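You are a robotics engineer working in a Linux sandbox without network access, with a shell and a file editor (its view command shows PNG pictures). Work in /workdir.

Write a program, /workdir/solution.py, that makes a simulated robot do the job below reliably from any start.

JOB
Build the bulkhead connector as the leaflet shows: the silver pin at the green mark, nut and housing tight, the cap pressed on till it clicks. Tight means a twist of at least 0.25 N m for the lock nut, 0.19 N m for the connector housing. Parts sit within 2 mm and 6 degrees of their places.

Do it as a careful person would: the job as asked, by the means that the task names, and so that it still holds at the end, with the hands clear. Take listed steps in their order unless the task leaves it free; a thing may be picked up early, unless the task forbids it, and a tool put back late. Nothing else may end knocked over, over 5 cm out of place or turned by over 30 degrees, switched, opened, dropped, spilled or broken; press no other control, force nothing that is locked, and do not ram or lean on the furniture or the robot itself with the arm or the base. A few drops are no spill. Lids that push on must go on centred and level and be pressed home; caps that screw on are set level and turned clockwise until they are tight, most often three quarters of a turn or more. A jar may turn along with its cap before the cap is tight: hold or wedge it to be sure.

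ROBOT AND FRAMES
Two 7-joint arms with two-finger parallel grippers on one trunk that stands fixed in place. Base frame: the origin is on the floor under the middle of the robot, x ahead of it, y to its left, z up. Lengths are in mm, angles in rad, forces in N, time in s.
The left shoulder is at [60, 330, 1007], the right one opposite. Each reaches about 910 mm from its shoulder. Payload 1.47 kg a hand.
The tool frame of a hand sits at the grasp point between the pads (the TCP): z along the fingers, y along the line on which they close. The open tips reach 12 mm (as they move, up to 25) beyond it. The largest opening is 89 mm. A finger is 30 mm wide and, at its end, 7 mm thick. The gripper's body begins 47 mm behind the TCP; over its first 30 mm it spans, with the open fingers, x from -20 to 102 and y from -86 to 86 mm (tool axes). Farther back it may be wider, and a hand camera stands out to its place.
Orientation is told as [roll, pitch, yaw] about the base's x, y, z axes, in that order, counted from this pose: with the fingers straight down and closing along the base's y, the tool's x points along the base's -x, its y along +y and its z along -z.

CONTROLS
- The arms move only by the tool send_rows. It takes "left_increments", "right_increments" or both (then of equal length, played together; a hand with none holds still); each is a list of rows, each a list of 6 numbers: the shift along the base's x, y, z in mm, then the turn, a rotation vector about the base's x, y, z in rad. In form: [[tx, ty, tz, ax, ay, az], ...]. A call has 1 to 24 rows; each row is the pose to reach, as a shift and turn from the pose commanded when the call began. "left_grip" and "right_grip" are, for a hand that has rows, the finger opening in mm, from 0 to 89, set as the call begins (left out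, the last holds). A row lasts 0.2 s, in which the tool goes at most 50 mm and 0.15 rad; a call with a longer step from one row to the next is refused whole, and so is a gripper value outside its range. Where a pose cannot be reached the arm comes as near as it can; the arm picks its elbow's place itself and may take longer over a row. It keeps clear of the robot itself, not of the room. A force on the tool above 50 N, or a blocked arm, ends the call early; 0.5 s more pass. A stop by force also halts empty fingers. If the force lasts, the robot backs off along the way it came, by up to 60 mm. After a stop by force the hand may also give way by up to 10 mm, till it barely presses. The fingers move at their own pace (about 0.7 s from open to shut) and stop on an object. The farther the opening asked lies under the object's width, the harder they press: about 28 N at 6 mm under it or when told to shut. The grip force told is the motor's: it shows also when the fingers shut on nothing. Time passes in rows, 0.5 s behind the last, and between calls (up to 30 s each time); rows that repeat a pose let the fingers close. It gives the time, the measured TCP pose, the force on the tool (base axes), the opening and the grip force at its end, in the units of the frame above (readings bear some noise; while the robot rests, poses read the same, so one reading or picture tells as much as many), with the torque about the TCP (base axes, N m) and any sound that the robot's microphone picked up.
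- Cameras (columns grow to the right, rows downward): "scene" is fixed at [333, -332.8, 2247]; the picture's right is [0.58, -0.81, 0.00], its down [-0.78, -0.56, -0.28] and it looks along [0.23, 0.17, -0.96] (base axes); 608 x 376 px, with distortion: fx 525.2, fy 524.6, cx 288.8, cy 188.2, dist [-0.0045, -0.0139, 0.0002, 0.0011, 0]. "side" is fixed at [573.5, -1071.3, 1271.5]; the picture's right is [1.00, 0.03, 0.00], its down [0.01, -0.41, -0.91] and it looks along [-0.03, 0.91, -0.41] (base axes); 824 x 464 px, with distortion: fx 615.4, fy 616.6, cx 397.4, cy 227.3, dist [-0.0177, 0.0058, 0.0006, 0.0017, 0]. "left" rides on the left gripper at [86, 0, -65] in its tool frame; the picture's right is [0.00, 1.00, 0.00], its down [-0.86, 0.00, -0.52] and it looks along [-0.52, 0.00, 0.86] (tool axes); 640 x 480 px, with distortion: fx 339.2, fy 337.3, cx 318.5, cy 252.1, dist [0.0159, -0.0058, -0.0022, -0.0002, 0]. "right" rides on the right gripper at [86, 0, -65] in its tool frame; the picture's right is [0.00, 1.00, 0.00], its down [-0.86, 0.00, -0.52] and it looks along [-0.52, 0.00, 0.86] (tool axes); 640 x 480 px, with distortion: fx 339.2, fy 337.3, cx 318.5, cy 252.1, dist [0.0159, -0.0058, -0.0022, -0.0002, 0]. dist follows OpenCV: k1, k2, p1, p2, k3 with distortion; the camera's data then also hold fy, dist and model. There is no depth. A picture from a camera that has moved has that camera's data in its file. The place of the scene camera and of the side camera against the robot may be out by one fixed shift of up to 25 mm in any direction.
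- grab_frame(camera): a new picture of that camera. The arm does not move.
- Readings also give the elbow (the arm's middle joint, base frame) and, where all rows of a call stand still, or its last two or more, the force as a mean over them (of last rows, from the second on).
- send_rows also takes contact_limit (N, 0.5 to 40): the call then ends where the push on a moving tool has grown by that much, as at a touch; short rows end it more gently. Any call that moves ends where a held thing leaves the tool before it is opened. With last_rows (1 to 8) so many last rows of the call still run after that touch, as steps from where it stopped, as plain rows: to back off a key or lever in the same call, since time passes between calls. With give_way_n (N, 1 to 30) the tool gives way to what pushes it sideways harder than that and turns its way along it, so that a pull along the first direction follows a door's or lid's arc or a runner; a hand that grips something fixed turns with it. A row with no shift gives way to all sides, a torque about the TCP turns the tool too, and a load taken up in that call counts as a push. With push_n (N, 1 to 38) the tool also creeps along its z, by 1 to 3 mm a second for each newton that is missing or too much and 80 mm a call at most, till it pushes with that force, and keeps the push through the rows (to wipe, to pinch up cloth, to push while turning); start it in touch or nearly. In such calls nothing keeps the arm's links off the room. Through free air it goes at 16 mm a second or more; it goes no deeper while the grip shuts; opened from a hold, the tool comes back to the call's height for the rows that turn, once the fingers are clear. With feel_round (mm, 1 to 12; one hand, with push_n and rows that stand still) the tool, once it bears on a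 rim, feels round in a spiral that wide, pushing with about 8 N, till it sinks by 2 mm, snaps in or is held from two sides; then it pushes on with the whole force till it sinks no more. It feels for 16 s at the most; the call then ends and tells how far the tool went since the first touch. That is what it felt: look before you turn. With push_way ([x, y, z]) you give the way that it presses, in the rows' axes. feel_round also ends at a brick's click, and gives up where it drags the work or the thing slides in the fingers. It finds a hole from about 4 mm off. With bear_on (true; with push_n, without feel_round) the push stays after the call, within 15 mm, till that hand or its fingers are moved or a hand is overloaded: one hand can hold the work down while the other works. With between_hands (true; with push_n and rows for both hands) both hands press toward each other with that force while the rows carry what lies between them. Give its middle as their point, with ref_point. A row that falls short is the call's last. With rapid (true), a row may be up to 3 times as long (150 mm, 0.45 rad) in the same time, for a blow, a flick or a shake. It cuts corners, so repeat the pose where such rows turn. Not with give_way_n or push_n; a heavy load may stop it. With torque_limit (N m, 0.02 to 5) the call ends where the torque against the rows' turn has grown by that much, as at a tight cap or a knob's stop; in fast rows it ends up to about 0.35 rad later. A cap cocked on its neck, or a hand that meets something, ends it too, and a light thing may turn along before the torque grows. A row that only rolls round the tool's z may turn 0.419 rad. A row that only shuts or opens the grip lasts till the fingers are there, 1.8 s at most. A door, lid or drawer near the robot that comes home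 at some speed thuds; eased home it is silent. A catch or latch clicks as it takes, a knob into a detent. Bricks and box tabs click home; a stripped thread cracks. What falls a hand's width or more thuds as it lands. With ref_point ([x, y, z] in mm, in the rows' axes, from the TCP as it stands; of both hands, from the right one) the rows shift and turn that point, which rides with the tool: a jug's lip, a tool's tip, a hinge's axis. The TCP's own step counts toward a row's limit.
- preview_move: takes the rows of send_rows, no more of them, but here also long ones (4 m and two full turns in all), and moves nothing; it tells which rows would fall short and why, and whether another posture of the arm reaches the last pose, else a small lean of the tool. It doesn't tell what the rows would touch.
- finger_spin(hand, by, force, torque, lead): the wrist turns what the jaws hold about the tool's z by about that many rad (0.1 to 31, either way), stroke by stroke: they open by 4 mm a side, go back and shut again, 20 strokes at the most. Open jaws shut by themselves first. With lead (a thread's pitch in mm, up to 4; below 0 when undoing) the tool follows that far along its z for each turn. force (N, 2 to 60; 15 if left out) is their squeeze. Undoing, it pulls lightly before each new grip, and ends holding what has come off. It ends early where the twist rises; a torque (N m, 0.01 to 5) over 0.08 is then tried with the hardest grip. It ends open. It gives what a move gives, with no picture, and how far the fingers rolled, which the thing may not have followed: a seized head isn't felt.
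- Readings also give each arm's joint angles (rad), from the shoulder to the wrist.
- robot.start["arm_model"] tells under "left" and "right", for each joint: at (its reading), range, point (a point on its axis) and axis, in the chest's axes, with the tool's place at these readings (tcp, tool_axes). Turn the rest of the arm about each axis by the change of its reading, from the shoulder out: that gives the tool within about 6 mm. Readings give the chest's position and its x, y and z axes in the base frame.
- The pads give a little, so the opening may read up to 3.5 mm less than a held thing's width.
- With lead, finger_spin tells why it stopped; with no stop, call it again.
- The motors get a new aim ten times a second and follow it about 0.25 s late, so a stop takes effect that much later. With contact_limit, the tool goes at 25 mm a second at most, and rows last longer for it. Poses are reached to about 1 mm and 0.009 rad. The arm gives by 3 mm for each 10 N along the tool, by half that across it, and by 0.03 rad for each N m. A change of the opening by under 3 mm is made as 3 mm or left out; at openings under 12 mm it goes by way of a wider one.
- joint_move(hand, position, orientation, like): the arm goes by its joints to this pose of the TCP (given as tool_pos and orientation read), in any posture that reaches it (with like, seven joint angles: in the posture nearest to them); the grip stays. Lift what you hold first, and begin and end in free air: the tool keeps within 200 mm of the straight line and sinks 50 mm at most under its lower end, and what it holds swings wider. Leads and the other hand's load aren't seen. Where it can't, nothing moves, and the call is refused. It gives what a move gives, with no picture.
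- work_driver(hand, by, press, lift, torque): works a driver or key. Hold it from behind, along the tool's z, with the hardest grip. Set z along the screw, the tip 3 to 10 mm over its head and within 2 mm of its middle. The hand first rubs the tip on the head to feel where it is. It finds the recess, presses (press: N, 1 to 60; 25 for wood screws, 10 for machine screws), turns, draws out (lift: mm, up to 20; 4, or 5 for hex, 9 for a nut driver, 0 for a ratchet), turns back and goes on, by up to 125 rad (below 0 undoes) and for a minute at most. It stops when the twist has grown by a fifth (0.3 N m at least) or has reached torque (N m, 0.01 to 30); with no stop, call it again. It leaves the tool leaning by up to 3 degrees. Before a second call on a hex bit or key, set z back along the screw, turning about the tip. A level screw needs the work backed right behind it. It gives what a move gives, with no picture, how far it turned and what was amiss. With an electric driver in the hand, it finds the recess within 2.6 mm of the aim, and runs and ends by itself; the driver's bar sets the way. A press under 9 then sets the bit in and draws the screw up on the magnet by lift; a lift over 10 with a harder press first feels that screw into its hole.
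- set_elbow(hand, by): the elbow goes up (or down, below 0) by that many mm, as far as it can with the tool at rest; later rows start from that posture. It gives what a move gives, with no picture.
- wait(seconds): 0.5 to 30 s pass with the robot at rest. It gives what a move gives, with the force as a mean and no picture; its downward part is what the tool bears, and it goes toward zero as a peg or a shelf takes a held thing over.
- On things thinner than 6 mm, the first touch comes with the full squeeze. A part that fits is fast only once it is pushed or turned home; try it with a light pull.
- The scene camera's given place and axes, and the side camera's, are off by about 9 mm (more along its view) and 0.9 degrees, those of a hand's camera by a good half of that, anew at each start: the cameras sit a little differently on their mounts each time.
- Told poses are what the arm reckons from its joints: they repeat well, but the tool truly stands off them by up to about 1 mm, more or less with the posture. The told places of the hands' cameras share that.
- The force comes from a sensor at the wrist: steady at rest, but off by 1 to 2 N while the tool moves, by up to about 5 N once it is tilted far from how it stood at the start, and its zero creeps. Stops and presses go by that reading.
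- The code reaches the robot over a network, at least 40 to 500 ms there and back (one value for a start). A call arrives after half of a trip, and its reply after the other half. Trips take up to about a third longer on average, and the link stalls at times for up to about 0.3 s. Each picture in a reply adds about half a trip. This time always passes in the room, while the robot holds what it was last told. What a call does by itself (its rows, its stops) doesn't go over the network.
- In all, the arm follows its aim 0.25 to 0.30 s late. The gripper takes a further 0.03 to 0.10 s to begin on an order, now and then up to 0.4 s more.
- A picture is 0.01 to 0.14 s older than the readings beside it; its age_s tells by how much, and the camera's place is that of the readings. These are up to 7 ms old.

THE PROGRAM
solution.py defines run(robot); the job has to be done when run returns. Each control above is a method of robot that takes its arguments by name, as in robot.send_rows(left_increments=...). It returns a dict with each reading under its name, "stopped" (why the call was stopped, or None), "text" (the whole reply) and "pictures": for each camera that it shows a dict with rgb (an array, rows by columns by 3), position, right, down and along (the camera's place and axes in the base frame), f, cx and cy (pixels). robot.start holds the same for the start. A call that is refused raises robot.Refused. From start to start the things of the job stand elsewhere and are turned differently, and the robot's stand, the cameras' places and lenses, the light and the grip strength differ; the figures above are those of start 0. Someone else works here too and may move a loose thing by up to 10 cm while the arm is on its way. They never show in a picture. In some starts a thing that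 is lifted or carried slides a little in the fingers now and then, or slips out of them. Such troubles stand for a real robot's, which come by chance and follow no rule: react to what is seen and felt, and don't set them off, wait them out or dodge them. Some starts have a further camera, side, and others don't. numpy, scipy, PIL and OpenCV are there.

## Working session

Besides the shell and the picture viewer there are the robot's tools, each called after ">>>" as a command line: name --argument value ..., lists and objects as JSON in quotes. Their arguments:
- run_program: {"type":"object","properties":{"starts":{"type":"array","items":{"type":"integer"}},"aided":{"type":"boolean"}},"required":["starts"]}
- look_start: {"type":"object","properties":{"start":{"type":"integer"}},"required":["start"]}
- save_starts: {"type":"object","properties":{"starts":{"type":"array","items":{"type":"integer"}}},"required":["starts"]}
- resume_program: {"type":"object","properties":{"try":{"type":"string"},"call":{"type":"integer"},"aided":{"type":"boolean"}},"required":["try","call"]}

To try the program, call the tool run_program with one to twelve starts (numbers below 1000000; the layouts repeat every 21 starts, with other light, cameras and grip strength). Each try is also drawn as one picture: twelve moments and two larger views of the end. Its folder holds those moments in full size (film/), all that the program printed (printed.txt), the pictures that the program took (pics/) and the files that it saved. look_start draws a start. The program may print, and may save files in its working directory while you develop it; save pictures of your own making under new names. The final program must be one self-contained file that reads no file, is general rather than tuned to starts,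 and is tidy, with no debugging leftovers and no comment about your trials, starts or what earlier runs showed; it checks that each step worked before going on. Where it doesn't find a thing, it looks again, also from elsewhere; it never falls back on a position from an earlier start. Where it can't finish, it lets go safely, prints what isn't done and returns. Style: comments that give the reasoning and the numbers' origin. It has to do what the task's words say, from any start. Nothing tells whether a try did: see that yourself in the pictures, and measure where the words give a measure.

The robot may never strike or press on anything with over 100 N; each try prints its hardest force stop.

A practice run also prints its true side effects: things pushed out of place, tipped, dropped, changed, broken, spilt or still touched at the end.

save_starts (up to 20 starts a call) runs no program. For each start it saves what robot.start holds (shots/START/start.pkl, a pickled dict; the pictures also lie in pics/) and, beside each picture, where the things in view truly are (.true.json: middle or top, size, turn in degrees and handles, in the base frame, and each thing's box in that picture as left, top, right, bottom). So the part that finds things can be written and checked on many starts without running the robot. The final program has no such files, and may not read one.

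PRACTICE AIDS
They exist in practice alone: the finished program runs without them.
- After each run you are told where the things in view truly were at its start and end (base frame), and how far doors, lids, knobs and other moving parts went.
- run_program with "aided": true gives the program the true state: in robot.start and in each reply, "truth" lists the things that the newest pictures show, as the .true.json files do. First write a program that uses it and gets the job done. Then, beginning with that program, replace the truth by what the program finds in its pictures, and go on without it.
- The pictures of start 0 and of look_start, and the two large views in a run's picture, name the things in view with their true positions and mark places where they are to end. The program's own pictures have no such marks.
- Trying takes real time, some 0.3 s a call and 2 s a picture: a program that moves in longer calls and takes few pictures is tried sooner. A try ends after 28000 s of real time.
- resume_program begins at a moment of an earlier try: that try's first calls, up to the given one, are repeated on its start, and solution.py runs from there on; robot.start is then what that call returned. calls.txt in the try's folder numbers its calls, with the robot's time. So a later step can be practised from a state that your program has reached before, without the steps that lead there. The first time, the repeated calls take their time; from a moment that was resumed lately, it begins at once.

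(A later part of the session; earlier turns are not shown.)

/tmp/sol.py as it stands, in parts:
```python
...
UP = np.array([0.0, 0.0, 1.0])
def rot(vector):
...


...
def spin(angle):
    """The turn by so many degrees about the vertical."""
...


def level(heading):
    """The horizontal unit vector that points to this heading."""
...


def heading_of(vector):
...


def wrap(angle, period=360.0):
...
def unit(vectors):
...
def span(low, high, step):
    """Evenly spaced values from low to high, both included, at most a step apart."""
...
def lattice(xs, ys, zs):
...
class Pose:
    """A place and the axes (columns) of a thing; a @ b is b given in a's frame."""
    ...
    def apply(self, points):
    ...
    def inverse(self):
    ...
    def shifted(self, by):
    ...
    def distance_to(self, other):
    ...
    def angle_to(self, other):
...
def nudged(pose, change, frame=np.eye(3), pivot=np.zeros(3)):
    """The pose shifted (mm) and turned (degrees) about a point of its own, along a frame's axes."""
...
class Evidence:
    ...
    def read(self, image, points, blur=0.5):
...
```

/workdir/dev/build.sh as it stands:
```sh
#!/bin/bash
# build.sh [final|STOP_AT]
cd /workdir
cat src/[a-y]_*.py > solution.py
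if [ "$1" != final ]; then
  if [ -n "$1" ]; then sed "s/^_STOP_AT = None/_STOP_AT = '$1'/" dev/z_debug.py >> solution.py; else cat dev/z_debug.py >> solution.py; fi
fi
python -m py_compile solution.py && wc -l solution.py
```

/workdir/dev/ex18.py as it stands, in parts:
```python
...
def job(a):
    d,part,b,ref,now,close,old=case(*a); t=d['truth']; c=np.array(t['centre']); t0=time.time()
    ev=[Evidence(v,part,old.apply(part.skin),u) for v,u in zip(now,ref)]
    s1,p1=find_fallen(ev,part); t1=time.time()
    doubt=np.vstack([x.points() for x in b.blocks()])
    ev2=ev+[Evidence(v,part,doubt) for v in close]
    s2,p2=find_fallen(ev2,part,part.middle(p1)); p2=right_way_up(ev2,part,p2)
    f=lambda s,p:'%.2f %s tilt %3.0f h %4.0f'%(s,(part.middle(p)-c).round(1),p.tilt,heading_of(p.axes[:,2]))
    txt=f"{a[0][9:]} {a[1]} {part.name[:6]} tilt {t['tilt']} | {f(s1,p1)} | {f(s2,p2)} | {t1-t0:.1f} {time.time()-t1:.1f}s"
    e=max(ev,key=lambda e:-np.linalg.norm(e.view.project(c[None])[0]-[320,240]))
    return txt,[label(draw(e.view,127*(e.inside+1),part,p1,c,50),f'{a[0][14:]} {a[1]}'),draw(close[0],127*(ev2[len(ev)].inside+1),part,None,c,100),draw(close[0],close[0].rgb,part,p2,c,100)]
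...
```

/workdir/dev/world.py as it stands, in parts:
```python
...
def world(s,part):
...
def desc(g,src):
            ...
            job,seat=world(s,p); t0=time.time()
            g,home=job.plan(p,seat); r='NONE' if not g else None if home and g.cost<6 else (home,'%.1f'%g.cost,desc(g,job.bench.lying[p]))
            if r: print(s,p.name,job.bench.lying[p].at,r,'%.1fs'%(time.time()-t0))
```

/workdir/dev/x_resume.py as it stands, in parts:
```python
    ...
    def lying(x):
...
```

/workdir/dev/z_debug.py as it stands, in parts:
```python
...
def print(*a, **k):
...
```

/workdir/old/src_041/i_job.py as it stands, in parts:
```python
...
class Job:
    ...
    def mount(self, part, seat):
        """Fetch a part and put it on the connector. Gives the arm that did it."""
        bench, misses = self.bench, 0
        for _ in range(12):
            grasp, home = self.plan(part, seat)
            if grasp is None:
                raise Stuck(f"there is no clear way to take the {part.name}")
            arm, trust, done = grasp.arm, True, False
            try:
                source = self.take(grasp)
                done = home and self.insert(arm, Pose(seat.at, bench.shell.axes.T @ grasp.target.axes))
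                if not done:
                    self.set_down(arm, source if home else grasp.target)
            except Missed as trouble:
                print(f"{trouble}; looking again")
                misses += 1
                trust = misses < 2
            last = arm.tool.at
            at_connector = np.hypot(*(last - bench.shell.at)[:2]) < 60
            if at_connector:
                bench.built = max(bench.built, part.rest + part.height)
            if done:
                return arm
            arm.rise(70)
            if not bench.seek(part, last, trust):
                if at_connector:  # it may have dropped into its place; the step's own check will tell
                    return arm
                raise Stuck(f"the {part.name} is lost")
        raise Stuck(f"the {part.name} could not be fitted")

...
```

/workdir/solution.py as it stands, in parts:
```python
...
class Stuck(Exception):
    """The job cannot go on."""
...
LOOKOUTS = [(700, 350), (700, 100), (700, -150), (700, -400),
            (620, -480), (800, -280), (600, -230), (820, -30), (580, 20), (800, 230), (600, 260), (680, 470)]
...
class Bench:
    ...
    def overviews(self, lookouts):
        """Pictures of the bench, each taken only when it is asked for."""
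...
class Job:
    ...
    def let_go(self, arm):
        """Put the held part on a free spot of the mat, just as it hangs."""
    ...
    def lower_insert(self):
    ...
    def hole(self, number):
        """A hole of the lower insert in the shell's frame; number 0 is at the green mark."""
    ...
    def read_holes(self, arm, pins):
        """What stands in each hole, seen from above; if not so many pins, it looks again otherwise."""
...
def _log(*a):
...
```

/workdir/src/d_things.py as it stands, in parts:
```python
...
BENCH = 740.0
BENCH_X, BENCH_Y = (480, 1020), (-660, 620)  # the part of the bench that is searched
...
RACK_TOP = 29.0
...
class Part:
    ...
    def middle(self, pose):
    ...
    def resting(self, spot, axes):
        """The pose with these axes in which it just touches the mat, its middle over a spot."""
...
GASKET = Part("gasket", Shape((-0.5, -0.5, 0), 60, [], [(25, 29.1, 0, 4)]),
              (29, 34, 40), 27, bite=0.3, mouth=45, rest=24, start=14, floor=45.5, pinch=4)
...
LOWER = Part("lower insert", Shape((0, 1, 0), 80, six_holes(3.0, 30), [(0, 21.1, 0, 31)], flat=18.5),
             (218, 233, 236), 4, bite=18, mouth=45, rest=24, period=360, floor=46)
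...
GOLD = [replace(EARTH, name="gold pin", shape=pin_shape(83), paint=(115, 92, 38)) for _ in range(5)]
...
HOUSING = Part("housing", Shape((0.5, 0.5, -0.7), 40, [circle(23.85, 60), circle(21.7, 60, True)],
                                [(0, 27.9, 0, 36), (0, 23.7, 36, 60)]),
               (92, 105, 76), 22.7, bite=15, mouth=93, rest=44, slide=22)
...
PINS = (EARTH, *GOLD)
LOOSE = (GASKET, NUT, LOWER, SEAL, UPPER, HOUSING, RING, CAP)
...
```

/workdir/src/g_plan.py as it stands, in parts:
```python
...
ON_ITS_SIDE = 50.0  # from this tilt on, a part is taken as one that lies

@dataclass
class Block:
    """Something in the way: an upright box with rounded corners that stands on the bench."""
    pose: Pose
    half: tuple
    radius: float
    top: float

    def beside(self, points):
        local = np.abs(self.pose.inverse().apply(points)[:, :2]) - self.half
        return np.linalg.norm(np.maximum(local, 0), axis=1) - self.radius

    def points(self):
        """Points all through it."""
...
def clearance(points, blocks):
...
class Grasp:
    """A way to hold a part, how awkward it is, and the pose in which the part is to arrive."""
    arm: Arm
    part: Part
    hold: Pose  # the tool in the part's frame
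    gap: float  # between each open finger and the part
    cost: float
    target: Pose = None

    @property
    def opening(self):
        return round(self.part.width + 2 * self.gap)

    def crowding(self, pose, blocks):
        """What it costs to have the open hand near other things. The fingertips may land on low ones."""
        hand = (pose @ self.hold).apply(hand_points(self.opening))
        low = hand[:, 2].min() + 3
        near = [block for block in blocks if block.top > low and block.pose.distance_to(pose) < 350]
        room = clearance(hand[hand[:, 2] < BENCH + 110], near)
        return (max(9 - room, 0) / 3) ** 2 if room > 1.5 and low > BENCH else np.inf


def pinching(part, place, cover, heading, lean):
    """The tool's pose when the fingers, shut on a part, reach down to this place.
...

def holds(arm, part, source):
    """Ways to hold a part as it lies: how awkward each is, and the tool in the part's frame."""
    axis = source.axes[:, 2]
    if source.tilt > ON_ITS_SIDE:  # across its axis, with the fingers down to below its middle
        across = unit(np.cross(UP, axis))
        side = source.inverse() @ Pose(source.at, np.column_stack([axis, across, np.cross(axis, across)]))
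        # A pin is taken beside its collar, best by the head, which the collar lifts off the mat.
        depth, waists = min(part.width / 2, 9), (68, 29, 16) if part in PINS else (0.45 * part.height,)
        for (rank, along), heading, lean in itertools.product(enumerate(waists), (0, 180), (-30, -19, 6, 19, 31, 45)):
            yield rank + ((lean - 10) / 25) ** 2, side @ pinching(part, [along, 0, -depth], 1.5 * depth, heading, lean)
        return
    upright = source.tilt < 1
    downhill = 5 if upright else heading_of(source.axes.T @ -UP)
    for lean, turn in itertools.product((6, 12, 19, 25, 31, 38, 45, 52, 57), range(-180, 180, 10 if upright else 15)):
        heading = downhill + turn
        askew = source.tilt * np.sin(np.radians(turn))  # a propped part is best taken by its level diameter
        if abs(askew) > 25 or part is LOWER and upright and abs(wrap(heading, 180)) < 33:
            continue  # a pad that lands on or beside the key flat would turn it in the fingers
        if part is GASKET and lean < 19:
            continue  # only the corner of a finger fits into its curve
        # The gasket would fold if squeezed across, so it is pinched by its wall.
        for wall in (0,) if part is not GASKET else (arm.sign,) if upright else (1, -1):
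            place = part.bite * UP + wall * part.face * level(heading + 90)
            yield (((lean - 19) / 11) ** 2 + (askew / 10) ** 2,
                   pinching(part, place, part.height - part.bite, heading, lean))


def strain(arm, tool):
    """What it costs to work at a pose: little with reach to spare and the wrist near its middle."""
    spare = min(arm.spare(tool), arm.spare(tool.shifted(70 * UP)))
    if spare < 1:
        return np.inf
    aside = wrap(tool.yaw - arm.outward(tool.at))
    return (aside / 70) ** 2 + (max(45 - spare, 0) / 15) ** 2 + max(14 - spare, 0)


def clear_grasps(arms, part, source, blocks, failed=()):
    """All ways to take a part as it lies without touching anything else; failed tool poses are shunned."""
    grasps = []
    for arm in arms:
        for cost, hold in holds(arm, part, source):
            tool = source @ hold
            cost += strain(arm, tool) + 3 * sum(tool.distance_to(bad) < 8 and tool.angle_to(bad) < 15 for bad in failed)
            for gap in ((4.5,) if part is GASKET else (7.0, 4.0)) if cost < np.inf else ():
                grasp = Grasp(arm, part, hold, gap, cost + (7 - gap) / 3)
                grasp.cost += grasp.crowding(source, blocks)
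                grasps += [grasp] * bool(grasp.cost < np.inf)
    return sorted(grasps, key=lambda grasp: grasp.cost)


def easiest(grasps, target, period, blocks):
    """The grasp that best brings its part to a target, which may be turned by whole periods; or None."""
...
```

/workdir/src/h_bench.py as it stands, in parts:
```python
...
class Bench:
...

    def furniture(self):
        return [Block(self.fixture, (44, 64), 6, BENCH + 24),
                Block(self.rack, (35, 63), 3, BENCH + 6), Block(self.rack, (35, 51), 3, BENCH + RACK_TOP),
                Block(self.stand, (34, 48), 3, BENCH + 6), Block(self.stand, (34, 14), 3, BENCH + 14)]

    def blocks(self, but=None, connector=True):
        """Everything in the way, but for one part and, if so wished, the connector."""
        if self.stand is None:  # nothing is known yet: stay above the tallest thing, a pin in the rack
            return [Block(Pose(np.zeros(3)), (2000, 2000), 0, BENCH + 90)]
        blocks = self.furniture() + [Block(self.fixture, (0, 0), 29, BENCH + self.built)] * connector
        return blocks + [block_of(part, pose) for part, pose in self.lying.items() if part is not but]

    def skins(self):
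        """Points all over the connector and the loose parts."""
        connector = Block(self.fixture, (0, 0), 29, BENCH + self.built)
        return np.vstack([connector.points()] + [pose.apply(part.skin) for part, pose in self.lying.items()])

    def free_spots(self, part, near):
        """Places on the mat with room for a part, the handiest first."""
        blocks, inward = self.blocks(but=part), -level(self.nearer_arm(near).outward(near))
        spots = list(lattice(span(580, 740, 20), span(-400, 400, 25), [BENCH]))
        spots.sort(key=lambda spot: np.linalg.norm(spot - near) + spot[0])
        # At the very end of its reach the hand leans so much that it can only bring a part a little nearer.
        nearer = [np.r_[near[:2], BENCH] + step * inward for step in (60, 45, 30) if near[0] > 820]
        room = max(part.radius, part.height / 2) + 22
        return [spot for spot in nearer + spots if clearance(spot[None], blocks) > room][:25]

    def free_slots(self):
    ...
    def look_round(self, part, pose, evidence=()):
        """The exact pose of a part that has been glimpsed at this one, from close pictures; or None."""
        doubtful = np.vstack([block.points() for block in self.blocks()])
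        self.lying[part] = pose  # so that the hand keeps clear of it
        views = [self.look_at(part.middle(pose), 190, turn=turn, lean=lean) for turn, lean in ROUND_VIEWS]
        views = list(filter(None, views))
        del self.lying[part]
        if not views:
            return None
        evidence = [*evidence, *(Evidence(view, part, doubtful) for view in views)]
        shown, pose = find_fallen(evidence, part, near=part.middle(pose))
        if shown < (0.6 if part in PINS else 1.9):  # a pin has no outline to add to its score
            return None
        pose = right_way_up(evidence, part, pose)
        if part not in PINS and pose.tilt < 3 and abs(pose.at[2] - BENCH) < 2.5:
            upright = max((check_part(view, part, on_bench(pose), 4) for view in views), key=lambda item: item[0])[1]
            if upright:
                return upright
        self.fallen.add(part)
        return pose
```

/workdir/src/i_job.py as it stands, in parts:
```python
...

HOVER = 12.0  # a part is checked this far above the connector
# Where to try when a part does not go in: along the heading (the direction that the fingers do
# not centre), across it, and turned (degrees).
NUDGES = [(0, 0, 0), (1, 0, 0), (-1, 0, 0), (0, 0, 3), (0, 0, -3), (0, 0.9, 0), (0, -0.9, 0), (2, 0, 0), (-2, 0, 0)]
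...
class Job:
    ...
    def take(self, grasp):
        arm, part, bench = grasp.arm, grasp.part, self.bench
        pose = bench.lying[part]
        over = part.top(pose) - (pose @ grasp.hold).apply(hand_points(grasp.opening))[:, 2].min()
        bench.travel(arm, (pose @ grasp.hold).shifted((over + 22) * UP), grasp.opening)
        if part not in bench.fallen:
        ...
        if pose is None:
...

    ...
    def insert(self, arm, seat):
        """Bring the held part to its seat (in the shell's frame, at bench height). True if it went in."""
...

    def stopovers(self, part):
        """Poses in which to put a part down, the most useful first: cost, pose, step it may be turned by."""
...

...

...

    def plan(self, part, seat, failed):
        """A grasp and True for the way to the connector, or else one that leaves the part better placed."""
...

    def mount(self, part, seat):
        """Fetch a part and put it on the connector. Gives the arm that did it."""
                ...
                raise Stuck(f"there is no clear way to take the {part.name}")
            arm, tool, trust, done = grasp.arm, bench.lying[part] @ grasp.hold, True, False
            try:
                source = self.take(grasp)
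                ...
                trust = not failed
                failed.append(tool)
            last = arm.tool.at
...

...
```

```bash
cd /workdir; sed -i 's/job.plan(p,seat)/job.plan(p,seat,[])/' dev/world.py; cat > dev/ex20.py <<'EOF'
import sys; sys.path.insert(0,'/workdir/dev')
from world import *
from multiprocessing import Pool
def chain(job,p,seat):
    b=job.bench; steps=[]
    for k in range(6):
        g,home=job.plan(p,seat,[])
        if not g: return steps+['NONE']
        if home: return steps+['home']
        steps.append('t%.0f'%g.target.tilt); t=g.target
        if t.tilt<40:
            b.fallen.discard(p)
            if t.tilt>1: t=Pose(np.r_[t.at[:2],BENCH],spin(t.yaw))
        b.lying[p]=t
    return steps+['LOOP']
def case(a):
    kind,k=a; rng=np.random.default_rng(k); s=int(rng.integers(21))
    p={'moved':LOOSE[1:],'pin':PINS,'side':(LOWER,LOWER,HOUSING)}[kind]; p=p[rng.integers(len(p))]
    job,seat=world(s,p); b=job.bench; old=b.lying[p]
    for _ in range(500):
        if kind=='moved':
            pose=Pose(old.at+rng.uniform(40,100)*level(rng.uniform(0,360)),spin(rng.uniform(-180,180)) if p.period else np.eye(3)); room=8
        else:
            spot=old.at+rng.uniform()*(b.shell.at-old.at)+rng.normal(size=3)*50
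            pose=p.resting(spot,rot(np.radians(88 if p in PINS else 90)*level(rng.uniform(0,360)))@spin(rng.uniform(0,360))); room=0
        if clearance(pose.apply(p.skin),b.blocks(but=p))>room and pose.apply(p.cloud)[:,0].min()>515: break
    b.lying[p]=pose
    if kind!='moved': b.fallen.add(p)
    t0=time.time(); r=chain(job,p,seat)
    return kind,k,s,p.name,p.middle(pose).round(),round(heading_of(pose.axes[:,2])),round(clearance(pose.apply(p.skin),b.blocks(but=p))),r,round(time.time()-t0)
if __name__=='__main__':
    import collections
    res=Pool(2).map(case,[('moved',k) for k in range(300)]+[('pin',k) for k in range(80)]+[('side',k) for k in range(60)],1)
    for r in res:
        if r[7][-1]!='home' or r[8]>15: print(*r)
    print(collections.Counter((r[0],tuple(r[7])) for r in res))
EOF
time python dev/ex20.py
```

```text
moved 226 18 housing [906.  59. 770.] 0 163 ['NONE'] 0
pin 1 9 gold pin [ 592. -232.  743.] -120 13 ['t90', 't90', 't90', 't90', 't90', 't90', 'LOOP'] 2
pin 2 17 gold pin [766. -93. 744.] -52 23 ['NONE'] 0
pin 3 17 silver pin [770. -90. 744.] 165 19 ['t90', 't90', 't90', 't90', 't90', 't90', 'LOOP'] 2
pin 4 15 gold pin [738. -25. 744.] 46 3 ['NONE'] 0
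pin 9 8 gold pin [ 724. -102.  744.] -44 2 ['t90', 't90', 't90', 't90', 't90', 't90', 'LOOP'] 3
pin 11 2 silver pin [ 736. -118.  744.] -116 13 ['NONE'] 0
pin 14 3 gold pin [ 599. -287.  744.] 107 36 ['t90', 't90', 't90', 't90', 't90', 't90', 'LOOP'] 3
pin 15 19 gold pin [754.  -7. 744.] -58 18 ['NONE'] 0
pin 16 11 gold pin [557. -84. 744.] 57 33 ['t90', 't90', 't90', 't90', 't90', 't90', 'LOOP'] 1
pin 17 15 gold pin [693. 138. 744.] 148 3 ['t90', 't90', 't90', 't90', 't90', 't90', 'LOOP'] 2
pin 18 18 gold pin [754.  79. 744.] 175 6 ['t90', 't90', 't90', 't90', 't90', 't90', 'LOOP'] 1
pin 19 12 gold pin [ 741. -111.  744.] -67 11 ['NONE'] 0
pin 22 16 gold pin [ 616. -150.  744.] -94 6 ['NONE'] 0
pin 23 0 gold pin [ 618. -112.  744.] 89 2 ['t90', 't90', 't90', 't90', 't90', 't90', 'LOOP'] 3
pin 24 8 gold pin [727. -78. 744.] 74 11 ['t90', 't90', 't90', 't90', 't90', 't90', 'LOOP'] 2
pin 25 10 silver pin [ 658. -349.  744.] -20 32 ['t90', 't90', 't90', 't90', 't90', 't90', 'LOOP'] 1
pin 26 18 gold pin [738. -36. 744.] 107 8 ['NONE'] 0
pin 29 19 silver pin [581. 204. 744.] 7 10 ['t90', 't90', 't90', 't90', 't90', 't90', 'LOOP'] 1
pin 30 2 gold pin [ 636. -105.  744.] 25 7 ['NONE'] 0
pin 31 11 gold pin [ 734. -173.  744.] 51 3 ['t90', 't90', 't90', 't90', 't90', 't90', 'LOOP'] 2
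pin 33 18 gold pin [766. -55. 744.] -72 36 ['t90', 't90', 't90', 't90', 't90', 't90', 'LOOP'] 1
pin 34 1 silver pin [ 703. -107.  744.] -31 7 ['t90', 't90', 't90', 't90', 't90', 't90', 'LOOP'] 1
pin 35 2 gold pin [733. -44. 744.] -90 14 ['NONE'] 0
pin 36 8 gold pin [745. -49. 744.] 84 26 ['t90', 't90', 't90', 't90', 't90', 't90', 'LOOP'] 2
pin 37 3 gold pin [767. -76. 744.] -47 22 ['t90', 't90', 't90', 't90', 't90', 't90', 'LOOP'] 3
pin 40 11 gold pin [ 637. -277.  743.] -163 12 ['t90', 't90', 't90', 't90', 't90', 't90', 'LOOP'] 2
pin 41 13 gold pin [ 589. -203.  744.] -140 5 ['NONE'] 0
pin 42 1 gold pin [ 591. -134.  744.] 109 7 ['t90', 't90', 't90', 't90', 't90', 't90', 'LOOP'] 2
pin 43 10 gold pin [ 611. -182.  744.] -107 10 ['NONE'] 0
pin 44 14 silver pin [ 653. -111.  744.] -171 1 ['NONE'] 0
pin 47 2 gold pin [ 575. -151.  743.] 25 14 ['t90', 't90', 't90', 't90', 't90', 't90', 'LOOP'] 3
pin 48 2 gold pin [ 625. -114.  744.] -124 2 ['t90', 't90', 't90', 't90', 't90', 't90', 'LOOP'] 1
pin 49 0 gold pin [ 754. -159.  744.] -54 25 ['t90', 't90', 't90', 't90', 't90', 't90', 'LOOP'] 2
pin 50 16 gold pin [ 702. -106.  744.] 143 8 ['NONE'] 0
pin 51 8 gold pin [655. -90. 744.] -12 10 ['t90', 't90', 't90', 't90', 't90', 't90', 'LOOP'] 3
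pin 52 20 gold pin [ 788. -345.  744.] -170 15 ['t90', 't90', 't90', 't90', 't90', 't90', 'LOOP'] 1
pin 53 15 silver pin [600. -36. 744.] -74 12 ['t90', 't90', 't90', 't90', 't90', 't90', 'LOOP'] 1
pin 54 6 gold pin [787.  62. 744.] -75 9 ['NONE'] 0
pin 56 7 gold pin [755. -22. 744.] 127 14 ['NONE'] 0
pin 57 1 gold pin [754. -51. 744.] -34 3 ['t90', 't90', 't90', 't90', 't90', 't90', 'LOOP'] 2
pin 58 10 gold pin [ 755. -127.  744.] -140 28 ['t90', 't90', 't90', 't90', 't90', 't90', 'LOOP'] 2
pin 59 16 gold pin [758. -33. 744.] -32 7 ['NONE'] 0
pin 60 3 gold pin [596. -97. 744.] 14 15 ['t90', 't90', 't90', 't90', 't90', 't90', 'LOOP'] 4
pin 62 9 gold pin [ 595. -176.  744.] -82 11 ['t90', 't90', 't90', 't90', 't90', 't90', 'LOOP'] 3
pin 63 9 gold pin [806. -68. 744.] -152 12 ['NONE'] 0
pin 64 10 gold pin [ 584. -124.  744.] -60 4 ['t90', 't90', 't90', 't90', 't90', 't90', 'LOOP'] 3
pin 65 3 silver pin [ 737. -168.  744.] -74 20 ['t90', 't90', 't90', 't90', 't90', 't90', 'LOOP'] 2
pin 68 10 gold pin [ 606. -301.  744.] -37 11 ['t90', 't90', 't90', 't90', 't90', 't90', 'LOOP'] 2
pin 70 13 gold pin [ 694. -131.  744.] -7 3 ['NONE'] 0
pin 72 20 gold pin [ 721. -241.  744.] 111 7 ['NONE'] 0
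pin 73 17 gold pin [ 730. -114.  744.] 120 8 ['t90', 't90', 't90', 't90', 't90', 't90', 'LOOP'] 2
pin 75 13 gold pin [ 668. -154.  744.] -179 10 ['NONE'] 0
pin 76 11 gold pin [735. -85. 744.] -70 3 ['NONE'] 0
pin 77 1 gold pin [ 807. -180.  744.] 50 76 ['t90', 't90', 't90', 't90', 't90', 't90', 'LOOP'] 3
side 8 15 lower insert [641. 148. 761.] 12 3 ['NONE'] 0
side 12 12 lower insert [ 791. -152.  761.] 105 42 ['NONE'] 0
side 14 3 housing [756. -38. 768.] -67 5 ['NONE'] 0
side 17 15 housing [758.  79. 768.] 129 6 ['NONE'] 0
side 22 16 lower insert [664. 270. 761.] 171 29 ['t90', 't90', 't90', 't90', 't90', 't90', 'LOOP'] 8
side 28 13 housing [ 868. -157.  768.] 97 127 ['NONE'] 0
side 31 11 housing [ 808. -101.  768.] -76 3 ['NONE'] 0
side 38 5 lower insert [831.  81. 761.] -76 35 ['NONE'] 0
side 42 1 housing [803.  43. 768.] -99 60 ['NONE'] 0
side 49 0 lower insert [661. -96. 761.] 135 1 ['NONE'] 0
side 50 16 housing [ 735. -116.  768.] -45 6 ['NONE'] 0
side 52 20 lower insert [834. 110. 761.] 81 109 ['NONE'] 0
side 55 20 housing [ 766. -257.  768.] 93 35 ['t90', 't90', 't90', 't90', 't90', 't90', 'LOOP'] 3
side 56 7 housing [904. -67. 768.] -5 29 ['NONE'] 0
Counter({('moved', ('home',)): 295, ('pin', ('t90', 't90', 't90', 't90', 't90', 't90', 'LOOP')): 33, ('pin', ('t0', 'home')): 21, ('pin', ('NONE',)): 21, ('side', ('t20', 'home')): 18, ('side', ('NONE',)): 12, ('side', ('t32', 'home')): 9, ('side', ('t90', 't0', 'home')): 8, ('side', ('t0', 'home')): 6, ('pin', ('t90', 't0', 'home')): 5, ('moved', ('t0', 'home')): 4, ('side', ('t90', 't20', 'home')): 4, ('side', ('t90', 't90', 't90', 't90', 't90', 't90', 'LOOP')): 2, ('moved', ('NONE',)): 1, ('side', ('t90', 't32', 'home')): 1})
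real	1m55.441s
user	3m8.109s
sys	0m0.310s
```

```bash
cd /workdir; cat > dev/ex21.py <<'EOF'
import sys; sys.path.insert(0,'/workdir/dev')
from world import *
for s,p,spot in ((3,GOLD[1],(600,-300)),(3,GOLD[1],(600,-100)),(6,GOLD[1],(600,-300)),(20,GOLD[1],(600,-480))):
  job,seat=world(s,p); b=job.bench; print(s,'rack',b.rack.at,spot,len(b.free_slots())); 
  for h in range(-180,180,30):
    b.lying[p]=p.resting(np.r_[spot,0.],rot(np.radians(88)*level(h+90))); b.fallen.add(p); blocks=b.blocks(but=p)
    gs=clear_grasps(b.arms,p,b.lying[p],blocks); r=[easiest(gs,Pose(slot,rot(np.radians(-88)*level(h+90))@b.lying[p].axes),1,blocks) for slot in b.free_slots()]
    r=[g for g in r if g]; g=min(r,key=lambda g:g.cost) if r else None
    print('  head',h,len(gs),len(r),g and '%.1f '%g.cost+desc(g,b.lying[p]))
EOF
python dev/ex21.py
```

```text
3 rack [ 665. -185.  740.] (600, -300) 2
  head -180 18 0 None
  head -150 4 0 None
  head -120 16 0 None
  head -90 50 1 4.7 right h90 lean 29 -> h127 lean -59 gap 7 to [ 645. -149.  744.] spare 172 144
  head -60 60 3 6.0 right h120 lean 29 -> h127 lean -59 gap 7 to [ 645. -149.  744.] spare 100 144
  head -30 18 0 None
  head 0 18 0 None
  head 30 8 0 None
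  head 60 16 0 None
  head 90 54 1 11.0 right h-90 lean 29 -> h127 lean -59 gap 7 to [ 645. -149.  744.] spare 155 144
  head 120 64 1 3.9 right h-60 lean 29 -> h127 lean -59 gap 7 to [ 645. -149.  744.] spare 231 144
  head 150 16 0 None
3 rack [ 665. -185.  740.] (600, -100) 2
  head -180 34 1 15.6 left h-0 lean 29 -> h-149 lean -59 gap 4 to [ 645. -149.  744.] spare 137 10
  head -150 21 1 16.3 left h30 lean 29 -> h-149 lean -59 gap 4 to [ 645. -149.  744.] spare 73 10
  head -120 30 0 None
  head -90 32 1 8.6 right h90 lean 29 -> h127 lean -59 gap 7 to [ 645. -149.  744.] spare 178 144
  head -60 40 0 None
  head -30 16 0 None
  head 0 30 0 None
  head 30 32 0 None
  head 60 32 0 None
  head 90 44 0 None
  head 120 34 1 4.8 right h-60 lean 29 -> h127 lean -59 gap 7 to [ 645. -149.  744.] spare 137 144
  head 150 24 1 3.7 right h-30 lean 29 -> h127 lean -59 gap 7 to [ 645. -149.  744.] spare 210 144
6 rack [ 715. -135.  740.] (600, -300) 2
  head -180 14 0 None
  head -150 12 0 None
  head -120 24 0 None
  head -90 54 2 4.7 right h90 lean 29 -> h130 lean -59 gap 7 to [695. -99. 744.] spare 172 86
  head -60 60 3 6.0 right h120 lean 29 -> h130 lean -59 gap 7 to [695. -99. 744.] spare 100 86
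  head -30 18 0 None
  head 0 18 0 None
  head 30 16 0 None
  head 60 24 0 None
  head 90 56 2 7.2 right h-90 lean 29 -> h130 lean -59 gap 4 to [695. -99. 744.] spare 155 86
  head 120 64 2 4.0 right h-60 lean 29 -> h130 lean -59 gap 7 to [695. -99. 744.] spare 231 86
  head 150 18 0 None
20 rack [ 665. -285.  740.] (600, -480) 2
  head -180 16 0 None
  head -150 22 0 None
  head -120 64 0 None
  head -90 66 3 6.7 right h90 lean 43 -> h118 lean -45 gap 7 to [ 645. -249.  744.] spare 74 170
  head -60 24 0 None
  head -30 18 0 None
  head 0 18 0 None
  head 30 24 0 None
  head 60 66 3 6.7 right h-120 lean 43 -> h118 lean -45 gap 7 to [ 645. -249.  744.] spare 77 170
  head 90 62 0 None
  head 120 24 0 None
  head 150 16 0 None
```

```bash
cd /workdir; cat dev/sub.py; python - <<'EOF'
import sys; sys.path.insert(0,'dev')
def sub(p,a,b):
    s=open(p).read(); assert s.count(a)==1,(p,a,s.count(a)); open(p,'w').write(s.replace(a,b))
def between(p,a,b,new):
    s=open(p).read(); i=s.index(a); j=s.index(b,i); open(p,'w').write(s[:i]+new+s[j:])
g='src/g_plan.py'
between(g,'@dataclass\nclass Grasp','    @property\n    def opening','''@dataclass
class Grasp:
    """A way to hold a part, how awkward it is, and the pose in which the part is to arrive."""
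    arm: Arm
    part: Part
    source: Pose  # the part as the fingers shut on it
    hold: Pose  # the tool in the part's frame
    gap: float  # between each open finger and the part
    cost: float
    target: Pose = None

''')
between(g,'def holds(','def strain','''def end_holds(arm, part, source):
    """Ways to take a part that stands, if only roughly, on one end."""
    upright = source.tilt < 1
    downhill = 5 if upright else heading_of(source.axes.T @ -UP)
    for lean, turn in itertools.product((6, 12, 19, 25, 31, 38, 45, 52, 57), range(-180, 180, 10 if upright else 15)):
        heading = downhill + turn
        askew = source.tilt * np.sin(np.radians(turn))  # a propped part is best taken by its level diameter
        if abs(askew) > 25 or part is LOWER and upright and abs(wrap(heading, 180)) < 33:
            continue  # a pad that lands on or beside the key flat would turn it in the fingers
        if part is GASKET and lean < 19:
            continue  # only the corner of a finger fits into its curve
        # The gasket would fold if squeezed across, so it is pinched by its wall.
        for wall in (0,) if part is not GASKET else (arm.sign,) if upright else (1, -1):
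            place = part.bite * UP + wall * part.face * level(heading + 90)
            hold = pinching(part, place, part.height - part.bite, heading, lean)
            yield Grasp(arm, part, source, hold, 0, ((lean - 19) / 11) ** 2 + (askew / 10) ** 2)


def side_holds(arm, part, source):
    """Ways to take a part that lies on its side: across its axis, with the fingers down to below it."""
    axis = source.axes[:, 2]
    across = unit(np.cross(UP, axis))
    side = source.inverse() @ Pose(source.at, np.column_stack([axis, across, np.cross(axis, across)]))
    # A pin is taken beside its collar, best by the head, which the collar lifts off the mat.
    waists = (68, 29, 16) if part in PINS else (0.45 * part.height,)
    for (rank, along), heading, lean, skew in itertools.product(
            enumerate(waists), (0, 180), (-30, -19, 6, 19, 31, 38, 45, 52), (0, 25, -25, 45, -45)):
        cost = rank + ((lean - 10) / 30) ** 2 + (skew / 20) ** 2
        if part in PINS:  # pads that come at it askew swing it into line
            swung = nudged(source, np.array([0, 0, 0, 0, 0, skew]), pivot=along * UP)
            hold = side @ pinching(part, [along, 0, -part.width / 2], 0.75 * part.width, heading, lean)
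            yield Grasp(arm, part, swung, hold, 16 * np.tan(np.radians(abs(skew))), cost)
        else:  # a thick part leaves room to lean the hand round its axis instead
            depth, rolled = 9 - abs(skew) / 9, Pose(np.zeros(3), rot([np.radians(0.6 * skew), 0, 0]))
            hold = side @ rolled @ pinching(part, [along, 0, -depth], 1.5 * depth, heading, lean)
            yield Grasp(arm, part, source, hold, 0, cost)


''')
between(g,'    grasps = []\n    for arm in arms:','    return sorted(grasps','''    grasps, holds = [], side_holds if source.tilt > ON_ITS_SIDE else end_holds
    for way in itertools.chain(*(holds(arm, part, source) for arm in arms)):
        tool = way.source @ way.hold
        way.cost += strain(way.arm, tool)
        if way.cost == np.inf or way.gap and clearance(way.source.apply(part.skin), blocks) <= 0:
            continue
        way.cost += 3 * sum(tool.distance_to(bad) < 8 and tool.angle_to(bad) < 15 for bad in failed)
        for gap in (4.5,) if part is GASKET else (7.0, 4.0):
            grasp = replace(way, gap=way.gap + gap, cost=way.cost + (7 - gap) / 3)
            grasp.cost += grasp.crowding(grasp.source, blocks)
            grasps += [grasp] * bool(grasp.cost < np.inf)
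''')
j='src/i_job.py'
sub(j,'''        arm, part, bench = grasp.arm, grasp.part, self.bench
        pose = bench.lying[part]
''','''        arm, part, pose, bench = grasp.arm, grasp.part, grasp.source, self.bench
''')
between(j,'    def stopovers(','    def mount(','''    def stopovers(self, part, source):
        """Poses in which to put a part down, the most useful first: cost, pose, step it may be turned by."""
        bench = self.bench
        spots = list(enumerate(bench.free_spots(part, source.at)))

        def tilted(tilt):
            return rot(np.radians(tilt - source.tilt) * unit(np.cross(UP, source.axes[:, 2]))) @ source.axes

        if part not in PINS:  # let go at up to 32 degrees, even the housing rocks onto its base
            for tilt, (rank, spot) in itertools.product((0, 20, 32) if source.tilt > ON_ITS_SIDE else (0,), spots):
                yield 10 + tilt + rank / 5, part.resting(spot, tilted(tilt)), 1
        elif source.tilt < ON_ITS_SIDE or abs(source.tilt - 90) < 7:  # a propped pin is not seen well enough
            for slot in bench.free_slots():
                yield 10, Pose(slot, tilted(0)), 1
        if source.tilt > ON_ITS_SIDE:  # it may have to be laid another way round before it can be stood up
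            for (rank, spot), heading in itertools.product(spots, range(0, 360, 30)):
                axes = spin(heading - heading_of(source.axes[:, 2])) @ tilted(90)
                yield RELAY + rank, part.resting(spot, axes), 360

    def plan(self, part, seat, failed):
        """A grasp and True for the way to the connector, or else one that leaves the part better placed."""
        bench, blocks = self.bench, self.bench.blocks(but=part)
        goal = (bench.shell @ seat).shifted(max(part.rest, part.floor - part.bite) * UP)

        def way_home(grasps):
            return easiest(grasps, goal, part.period, bench.blocks(but=part, connector=False))

        def cost_onward(pose):
            if pose.tilt < ON_ITS_SIDE and part in bench.fallen:
                return 0
            onward = clear_grasps(bench.arms, part, pose, blocks)
            if pose.tilt > ON_ITS_SIDE:
                stands = itertools.takewhile(lambda stop: stop[0] < RELAY, self.stopovers(part, pose))
                way = next(filter(None, (easiest(onward, stand, 1, blocks) for _, stand, _ in stands)), None)
                return way.cost if way else 100  # laid in the open, it can at least be taken again
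            home = way_home(onward)
            return min(home.cost if home else np.inf, 15 + onward[0].cost if onward else np.inf)

        grasps = clear_grasps(bench.arms, part, bench.lying[part], blocks, failed)
        best = direct = None if part in bench.fallen else way_home(grasps)
        least = best.cost if best else np.inf
        for cost, pose, period in self.stopovers(part, bench.lying[part]):
            grasp = easiest(grasps, pose, period, blocks) if cost < least else None
            if grasp and cost + grasp.cost < least:
                cost += grasp.cost + cost_onward(grasp.target)
                if cost < least:
                    best, least = grasp, cost
        return best, best is direct

''')
sub(j,'''            arm, tool, trust, done = grasp.arm, bench.lying[part] @ grasp.hold, True, False
''','''            arm, trust, done = grasp.arm, True, False
''')
sub(j,'failed.append(tool)','failed.append(grasp.source @ grasp.hold)')
sub(j,'''HOVER = 12.0  # a part is checked this far above the connector
''','''HOVER = 12.0  # a part is checked this far above the connector
RELAY = 60.0  # the cost of laying a part on its side again: more than that of any way to stand it up
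''')
EOF
sed -i "s/range(300)/range(20)/" dev/ex20.py; time python dev/ex20.py
```

```text
def sub(f,a,b,n=1):
    s=open('/workdir/src/'+f).read(); assert s.count(a)==n,(f,a,s.count(a)); open('/workdir/src/'+f,'w').write(s.replace(a,b))
def between(f,a,b,new):
    s=open('/workdir/src/'+f).read(); i=s.index(a); j=s.index(b,i) if b else len(s); open('/workdir/src/'+f,'w').write(s[:i]+new+s[j:])
Still running in the background as job /tmp/bash_jobs.1000/aece30148a6b (pid 8197).
```

```bash
cd /workdir; kill -- -$(cat /tmp/bash_jobs.1000/aece30148a6b/pid); cat > /tmp/p.py <<'EOF'
import sys; sys.path.insert(0,'/workdir/dev')
import ex20, cProfile, pstats, signal
def h(*a): raise KeyboardInterrupt
signal.signal(signal.SIGALRM,h); signal.alarm(60)
pr=cProfile.Profile(); pr.enable()
try:
    for k in range(4): print(ex20.case(('pin',k)))
except KeyboardInterrupt: pass
pr.disable(); pstats.Stats(pr).sort_stats('cumtime').print_stats(16)
EOF
python /tmp/p.py | cut -c1-150
```

```text
('pin', 0, 17, 'gold pin', array([ 583., -215.,  744.]), 105, 31, ['t0', 'home'], 1)
('pin', 1, 9, 'gold pin', array([ 592., -232.,  743.]), -120, 13, ['t90', 't0', 'home'], 43)
         31638973 function calls (31638946 primitive calls) in 59.985 seconds

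   Ordered by: cumulative time
   List reduced from 314 to 16 due to restriction <16>

   ncalls  tottime  percall  cumtime  percall filename:lineno(function)
        7    0.012    0.002   75.650   10.807 /tmp/sol.py:1451(plan)
        3    0.001    0.000   59.968   19.989 /workdir/dev/ex20.py:4(chain)
       76    0.001    0.000   55.103    0.725 /tmp/sol.py:1459(cost_onward)
        2    0.001    0.000   43.693   21.846 /workdir/dev/ex20.py:16(case)
    73002    0.054    0.000   38.683    0.001 /tmp/sol.py:881(clearance)
   221923    0.230    0.000   38.656    0.000 {built-in method builtins.min}
   892122    0.279    0.000   38.426    0.000 /tmp/sol.py:882(<genexpr>)
   819121    7.590    0.000   38.146    0.000 /tmp/sol.py:871(distance)
       75    0.000    0.000   37.702    0.503 {built-in method builtins.next}
      188    0.001    0.000   37.701    0.201 /tmp/sol.py:1465(<genexpr>)
      434    0.480    0.001   33.828    0.078 /tmp/sol.py:992(easiest)
    43676    1.069    0.000   33.285    0.001 /tmp/sol.py:909(crowding)
819121/819120   10.009    0.000   28.914    0.000 /tmp/sol.py:861(beside)
       79    0.122    0.002   19.100    0.242 /tmp/sol.py:976(clear_grasps)
   148826    0.478    0.000   10.680    0.000 /tmp/sol.py:967(strain)
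```

```bash
cd /workdir; grep -n "beside\|\.distance(\|Block(" src/*.py | cut -c1-170; python - <<'EOF'
import sys; sys.path.insert(0,'dev')
from sub import *
between('g_plan.py','@dataclass\nclass Block','@dataclass\nclass Grasp','''def block(pose, half_x, half_y, radius, top):
    """Something in the way: an upright box with rounded corners on the bench, as one row of numbers."""
    return np.r_[pose.at[:2], level(pose.yaw)[:2], half_x, half_y, radius, top]


def block_of(part, pose):
    axis = pose.axes[:, 2]
    return block(Pose(part.middle(pose), spin(heading_of(axis))), part.height / 2 * np.hypot(*axis[:2]), 0,
                 part.radius, part.top(pose))


def gaps(points, blocks):
    """For each point and block: how far the point lies beside it, and how far above its top."""
    x, y, cos, sin, half_x, half_y, radius, top = blocks.T
    dx, dy = points[:, :1] - x, points[:, 1:2] - y
    out_x, out_y = np.abs(dx * cos + dy * sin) - half_x, np.abs(dy * cos - dx * sin) - half_y
    return np.sqrt(np.maximum(out_x, 0) ** 2 + np.maximum(out_y, 0) ** 2) - radius, points[:, 2:] - top


def clearance(points, blocks):
    beside, above = np.maximum(gaps(points, blocks), 0)
    return np.sqrt(np.min(beside ** 2 + above ** 2, initial=np.inf))


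def lift_needed(points, blocks, margin):
    """How far these points must rise to pass over everything by the margin."""
    beside, above = gaps(points, blocks)
    return margin - np.min(above[beside < margin], initial=points[:, 2].min() - BENCH)


def filling(blocks):
    """Points all through the blocks."""
    grid = lattice(span(*BENCH_X, 4), span(*BENCH_Y, 4), [BENCH])
    beside, above = gaps(grid, blocks)
    heights = np.max(-above, axis=1, where=beside < 1, initial=-1)
    return np.vstack([grid[heights >= z] + z * UP for z in span(0, heights.max(), 8)])


''')
sub('g_plan.py','''        near = [block for block in blocks if block.top > low and block.pose.distance_to(pose) < 350]
''','''        near = blocks[(blocks[:, -1] > low) & (np.linalg.norm(blocks[:, :2] - pose.at[:2], axis=1) < 350)]
''')
between('h_bench.py','    def furniture(','    def free_spots(','''    def furniture(self):
        return np.array([block(self.fixture, 44, 64, 6, BENCH + 24),
                         block(self.rack, 35, 63, 3, BENCH + 6), block(self.rack, 35, 51, 3, BENCH + RACK_TOP),
                         block(self.stand, 34, 48, 3, BENCH + 6), block(self.stand, 34, 14, 3, BENCH + 14)])

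    def connector(self):
        return block(self.fixture, 0, 0, 29, BENCH + self.built)[None]

    def blocks(self, but=None, connector=True):
        """Everything in the way, but for one part and, if so wished, the connector."""
        if self.stand is None:  # nothing is known yet: stay above the tallest thing, a pin in the rack
            return block(Pose(np.zeros(3)), 2000, 2000, 0, BENCH + 90)[None]
        return np.vstack([self.furniture(), *[self.connector()] * connector,
                          *(block_of(part, pose) for part, pose in self.lying.items() if part is not but)])

    def skins(self):
        """Points all over the connector and the loose parts."""
        return np.vstack([filling(self.connector())] + [pose.apply(part.skin) for part, pose in self.lying.items()])

''')
sub('h_bench.py','''doubtful = np.vstack([block.points() for block in self.blocks()])''','''doubtful = filling(self.blocks())''')
sub('i_job.py','yield RELAY + rank, part','yield RELAY + 2 * rank, part')
EOF
sed -i 's/doubt=np.vstack(\[x.points() for x in b.blocks()\])/doubt=filling(b.blocks())/' dev/ex1[789].py
python /tmp/p.py | cut -c1-150
```

```text
src/g_plan.py:18:    def beside(self, points):
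src/g_plan.py:25:        grid = grid[self.beside(grid) < 1, :2]
src/g_plan.py:29:        return np.hypot(np.maximum(self.beside(points), 0), np.maximum(points[:, 2] - self.top, 0)).min()
src/g_plan.py:34:    return Block(Pose(part.middle(pose), spin(heading_of(axis))), (part.height / 2 * np.hypot(*axis[:2]), 0),
src/g_plan.py:39:    return min((block.distance(points) for block in blocks), default=np.inf)
src/g_plan.py:46:        near = block.beside(points) < margin
src/g_plan.py:94:            continue  # a pad that lands on or beside the key flat would turn it in the fingers
src/g_plan.py:109:    # A pin is taken beside its collar, best by the head, which the collar lifts off the mat.
src/h_bench.py:11:# Views of the plate for calibration: distance, turn, lean, and how far beside it the camera aims.
src/h_bench.py:35:        return [Block(self.fixture, (44, 64), 6, BENCH + 24),
src/h_bench.py:36:                Block(self.rack, (35, 63), 3, BENCH + 6), Block(self.rack, (35, 51), 3, BENCH + RACK_TOP),
src/h_bench.py:37:                Block(self.stand, (34, 48), 3, BENCH + 6), Block(self.stand, (34, 14), 3, BENCH + 14)]
src/h_bench.py:42:            return [Block(Pose(np.zeros(3)), (2000, 2000), 0, BENCH + 90)]
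src/h_bench.py:43:        blocks = self.furniture() + [Block(self.fixture, (0, 0), 29, BENCH + self.built)] * connector
src/h_bench.py:48:        connector = Block(self.fixture, (0, 0), 29, BENCH + self.built)
src/i_job.py:82:        """Lower the held part onto a pose, trying beside it if it stops more than so far above."""
('pin', 0, 17, 'gold pin', array([ 583., -215.,  744.]), 105, 31, ['t0', 'home'], 0)
('pin', 1, 9, 'gold pin', array([ 592., -232.,  743.]), -120, 13, ['t90', 't0', 'home'], 10)
('pin', 2, 17, 'gold pin', array([766., -93., 744.]), -52, 23, ['t90', 't0', 'home'], 5)
('pin', 3, 17, 'silver pin', array([770., -90., 744.]), 165, 19, ['t90', 't0', 'home'], 25)
         17044737 function calls (17044705 primitive calls) in 40.127 seconds

   Ordered by: cumulative time
   List reduced from 313 to 16 due to restriction <16>

   ncalls  tottime  percall  cumtime  percall filename:lineno(function)
        4    0.001    0.000   40.145   10.036 /workdir/dev/ex20.py:16(case)
        4    0.001    0.000   40.083   10.021 /workdir/dev/ex20.py:4(chain)
       11    0.017    0.002   40.082    3.644 /tmp/sol.py:1450(plan)
      108    0.002    0.000   36.767    0.340 /tmp/sol.py:1458(cost_onward)
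      461    0.696    0.002   24.883    0.054 /tmp/sol.py:989(easiest)
      106    0.000    0.000   24.471    0.231 {built-in method builtins.next}
      230    0.001    0.000   24.471    0.106 /tmp/sol.py:1464(<genexpr>)
    59107    1.986    0.000   17.320    0.000 /tmp/sol.py:906(crowding)
   101562    2.192    0.000   15.437    0.000 /tmp/sol.py:872(clearance)
      114    0.170    0.001   13.680    0.120 /tmp/sol.py:973(clear_grasps)
   203548    0.606    0.000   13.270    0.000 /tmp/sol.py:964(strain)
   101562   12.705    0.000   12.705    0.000 /tmp/sol.py:864(gaps)
   407096    5.360    0.000   12.124    0.000 /tmp/sol.py:762(spare)
    53020    0.359    0.000    3.374    0.000 /tmp/sol.py:944(side_holds)
   409634    1.002    0.000    2.990    0.000 /tmp/sol.py:47(unit)
```

```bash
cd /workdir; python - <<'EOF'
import sys; sys.path.insert(0,'dev')
from sub import *
sub('i_job.py','''                way = next(filter(None, (easiest(onward, stand, 1, blocks) for _, stand, _ in stands)), None)
''','''                handy = [grasp for grasp in onward if grasp.source is pose and grasp.cost < 7]
                way = next(filter(None, (easiest(handy, stand, 1, blocks) for _, stand, _ in stands)), None)
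''')
sub('g_plan.py','''            swung = nudged(source, np.array([0, 0, 0, 0, 0, skew]), pivot=along * UP)
''','''            swung = nudged(source, np.array([0, 0, 0, 0, 0, skew]), pivot=along * UP) if skew else source
''')
EOF
time timeout 560 python dev/ex20.py
```

```text
pin 3 17 silver pin [770. -90. 744.] 165 19 ['t90', 't0', 'home'] 25
pin 4 15 gold pin [738. -25. 744.] 46 3 ['NONE'] 0
pin 11 2 silver pin [ 736. -118.  744.] -116 13 ['t90', 't0', 'home'] 28
pin 22 16 gold pin [ 616. -150.  744.] -94 6 ['NONE'] 0
pin 25 10 silver pin [ 658. -349.  744.] -20 32 ['t90', 't0', 'home'] 32
pin 30 2 gold pin [ 636. -105.  744.] 25 7 ['NONE'] 0
pin 43 10 gold pin [ 611. -182.  744.] -107 10 ['NONE'] 0
pin 44 14 silver pin [ 653. -111.  744.] -171 1 ['NONE'] 0
pin 50 16 gold pin [ 702. -106.  744.] 143 8 ['NONE'] 0
pin 54 6 gold pin [787.  62. 744.] -75 9 ['NONE'] 0
pin 59 16 gold pin [758. -33. 744.] -32 7 ['NONE'] 0
pin 63 9 gold pin [806. -68. 744.] -152 12 ['NONE'] 0
pin 65 3 silver pin [ 737. -168.  744.] -74 20 ['t90', 't0', 'home'] 18
pin 70 13 gold pin [ 694. -131.  744.] -7 3 ['NONE'] 0
pin 72 20 gold pin [ 721. -241.  744.] 111 7 ['NONE'] 0
pin 75 13 gold pin [ 668. -154.  744.] -179 10 ['NONE'] 0
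side 5 14 housing [796.  -6. 768.] -6 49 ['t90', 't0', 'home'] 18
side 14 3 housing [756. -38. 768.] -67 5 ['NONE'] 0
side 23 0 housing [816. -58. 768.] 36 61 ['t90', 't32', 'home'] 19
side 25 10 lower insert [745. -73. 761.] -20 9 ['t90', 't20', 'home'] 20
side 38 5 lower insert [831.  81. 761.] -76 35 ['t90', 't20', 'home'] 16
side 41 13 housing [780. -67. 768.] -28 26 ['t90', 't0', 'home'] 17
side 43 10 lower insert [738.  -8. 761.] -9 5 ['t90', 't20', 'home'] 17
side 49 0 lower insert [661. -96. 761.] 135 1 ['NONE'] 0
side 56 7 housing [904. -67. 768.] -5 29 ['NONE'] 0
Counter({('pin', ('t0', 'home')): 36, ('pin', ('t90', 't0', 'home')): 32, ('side', ('t20', 'home')): 29, ('moved', ('home',)): 20, ('side', ('t0', 'home')): 13, ('pin', ('NONE',)): 12, ('side', ('t90', 't20', 'home')): 6, ('side', ('t90', 't0', 'home')): 5, ('side', ('t90', 't32', 'home')): 3, ('side', ('NONE',)): 3, ('side', ('t32', 'home')): 1})
real	4m20.275s
user	8m10.952s
sys	0m18.743s
```

```bash
cd /workdir; cat > dev/x_pins.py <<'EOF'

def _WHICH(rng): return PINS
def _exp(s):
    b = s.bench; s.lower_insert()
    for pin, k in zip(PINS, (0, 5, 4, 3, 1, 2)):
        _T['step'] = 'p%d' % k; n0 = _N[1]; _log('PIN', k)
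        try:
            arm = s.mount(pin, s.hole(k)); r = s.read_holes(arm, PINS.index(pin) + 1)[k]
        except Stuck as e:
            r = e
            for a in b.arms:
                if a.held: s.let_go(a)
        _log('X', k, r, 'calls', _N[1] - n0, 'view', _N[0])
        if r != pin.name:
            ts = {tuple(t['centre']): t for v in b.overviews(LOOKOUTS[1:4]) for t in _T['now'] if 'pin' in t['name'] and t['tilt'] > 3}
            _log('X   truth', [(np.array(c) - b.shell.at, t['tilt'], t['yaw']) for c, t in ts.items()])
            if ts: break
    raise Stuck('done')
Job.gasket = _exp
EOF
dev/build.sh; cat dev/x_slip.py dev/x_pins.py >> solution.py
```

```text
1798 solution.py
```

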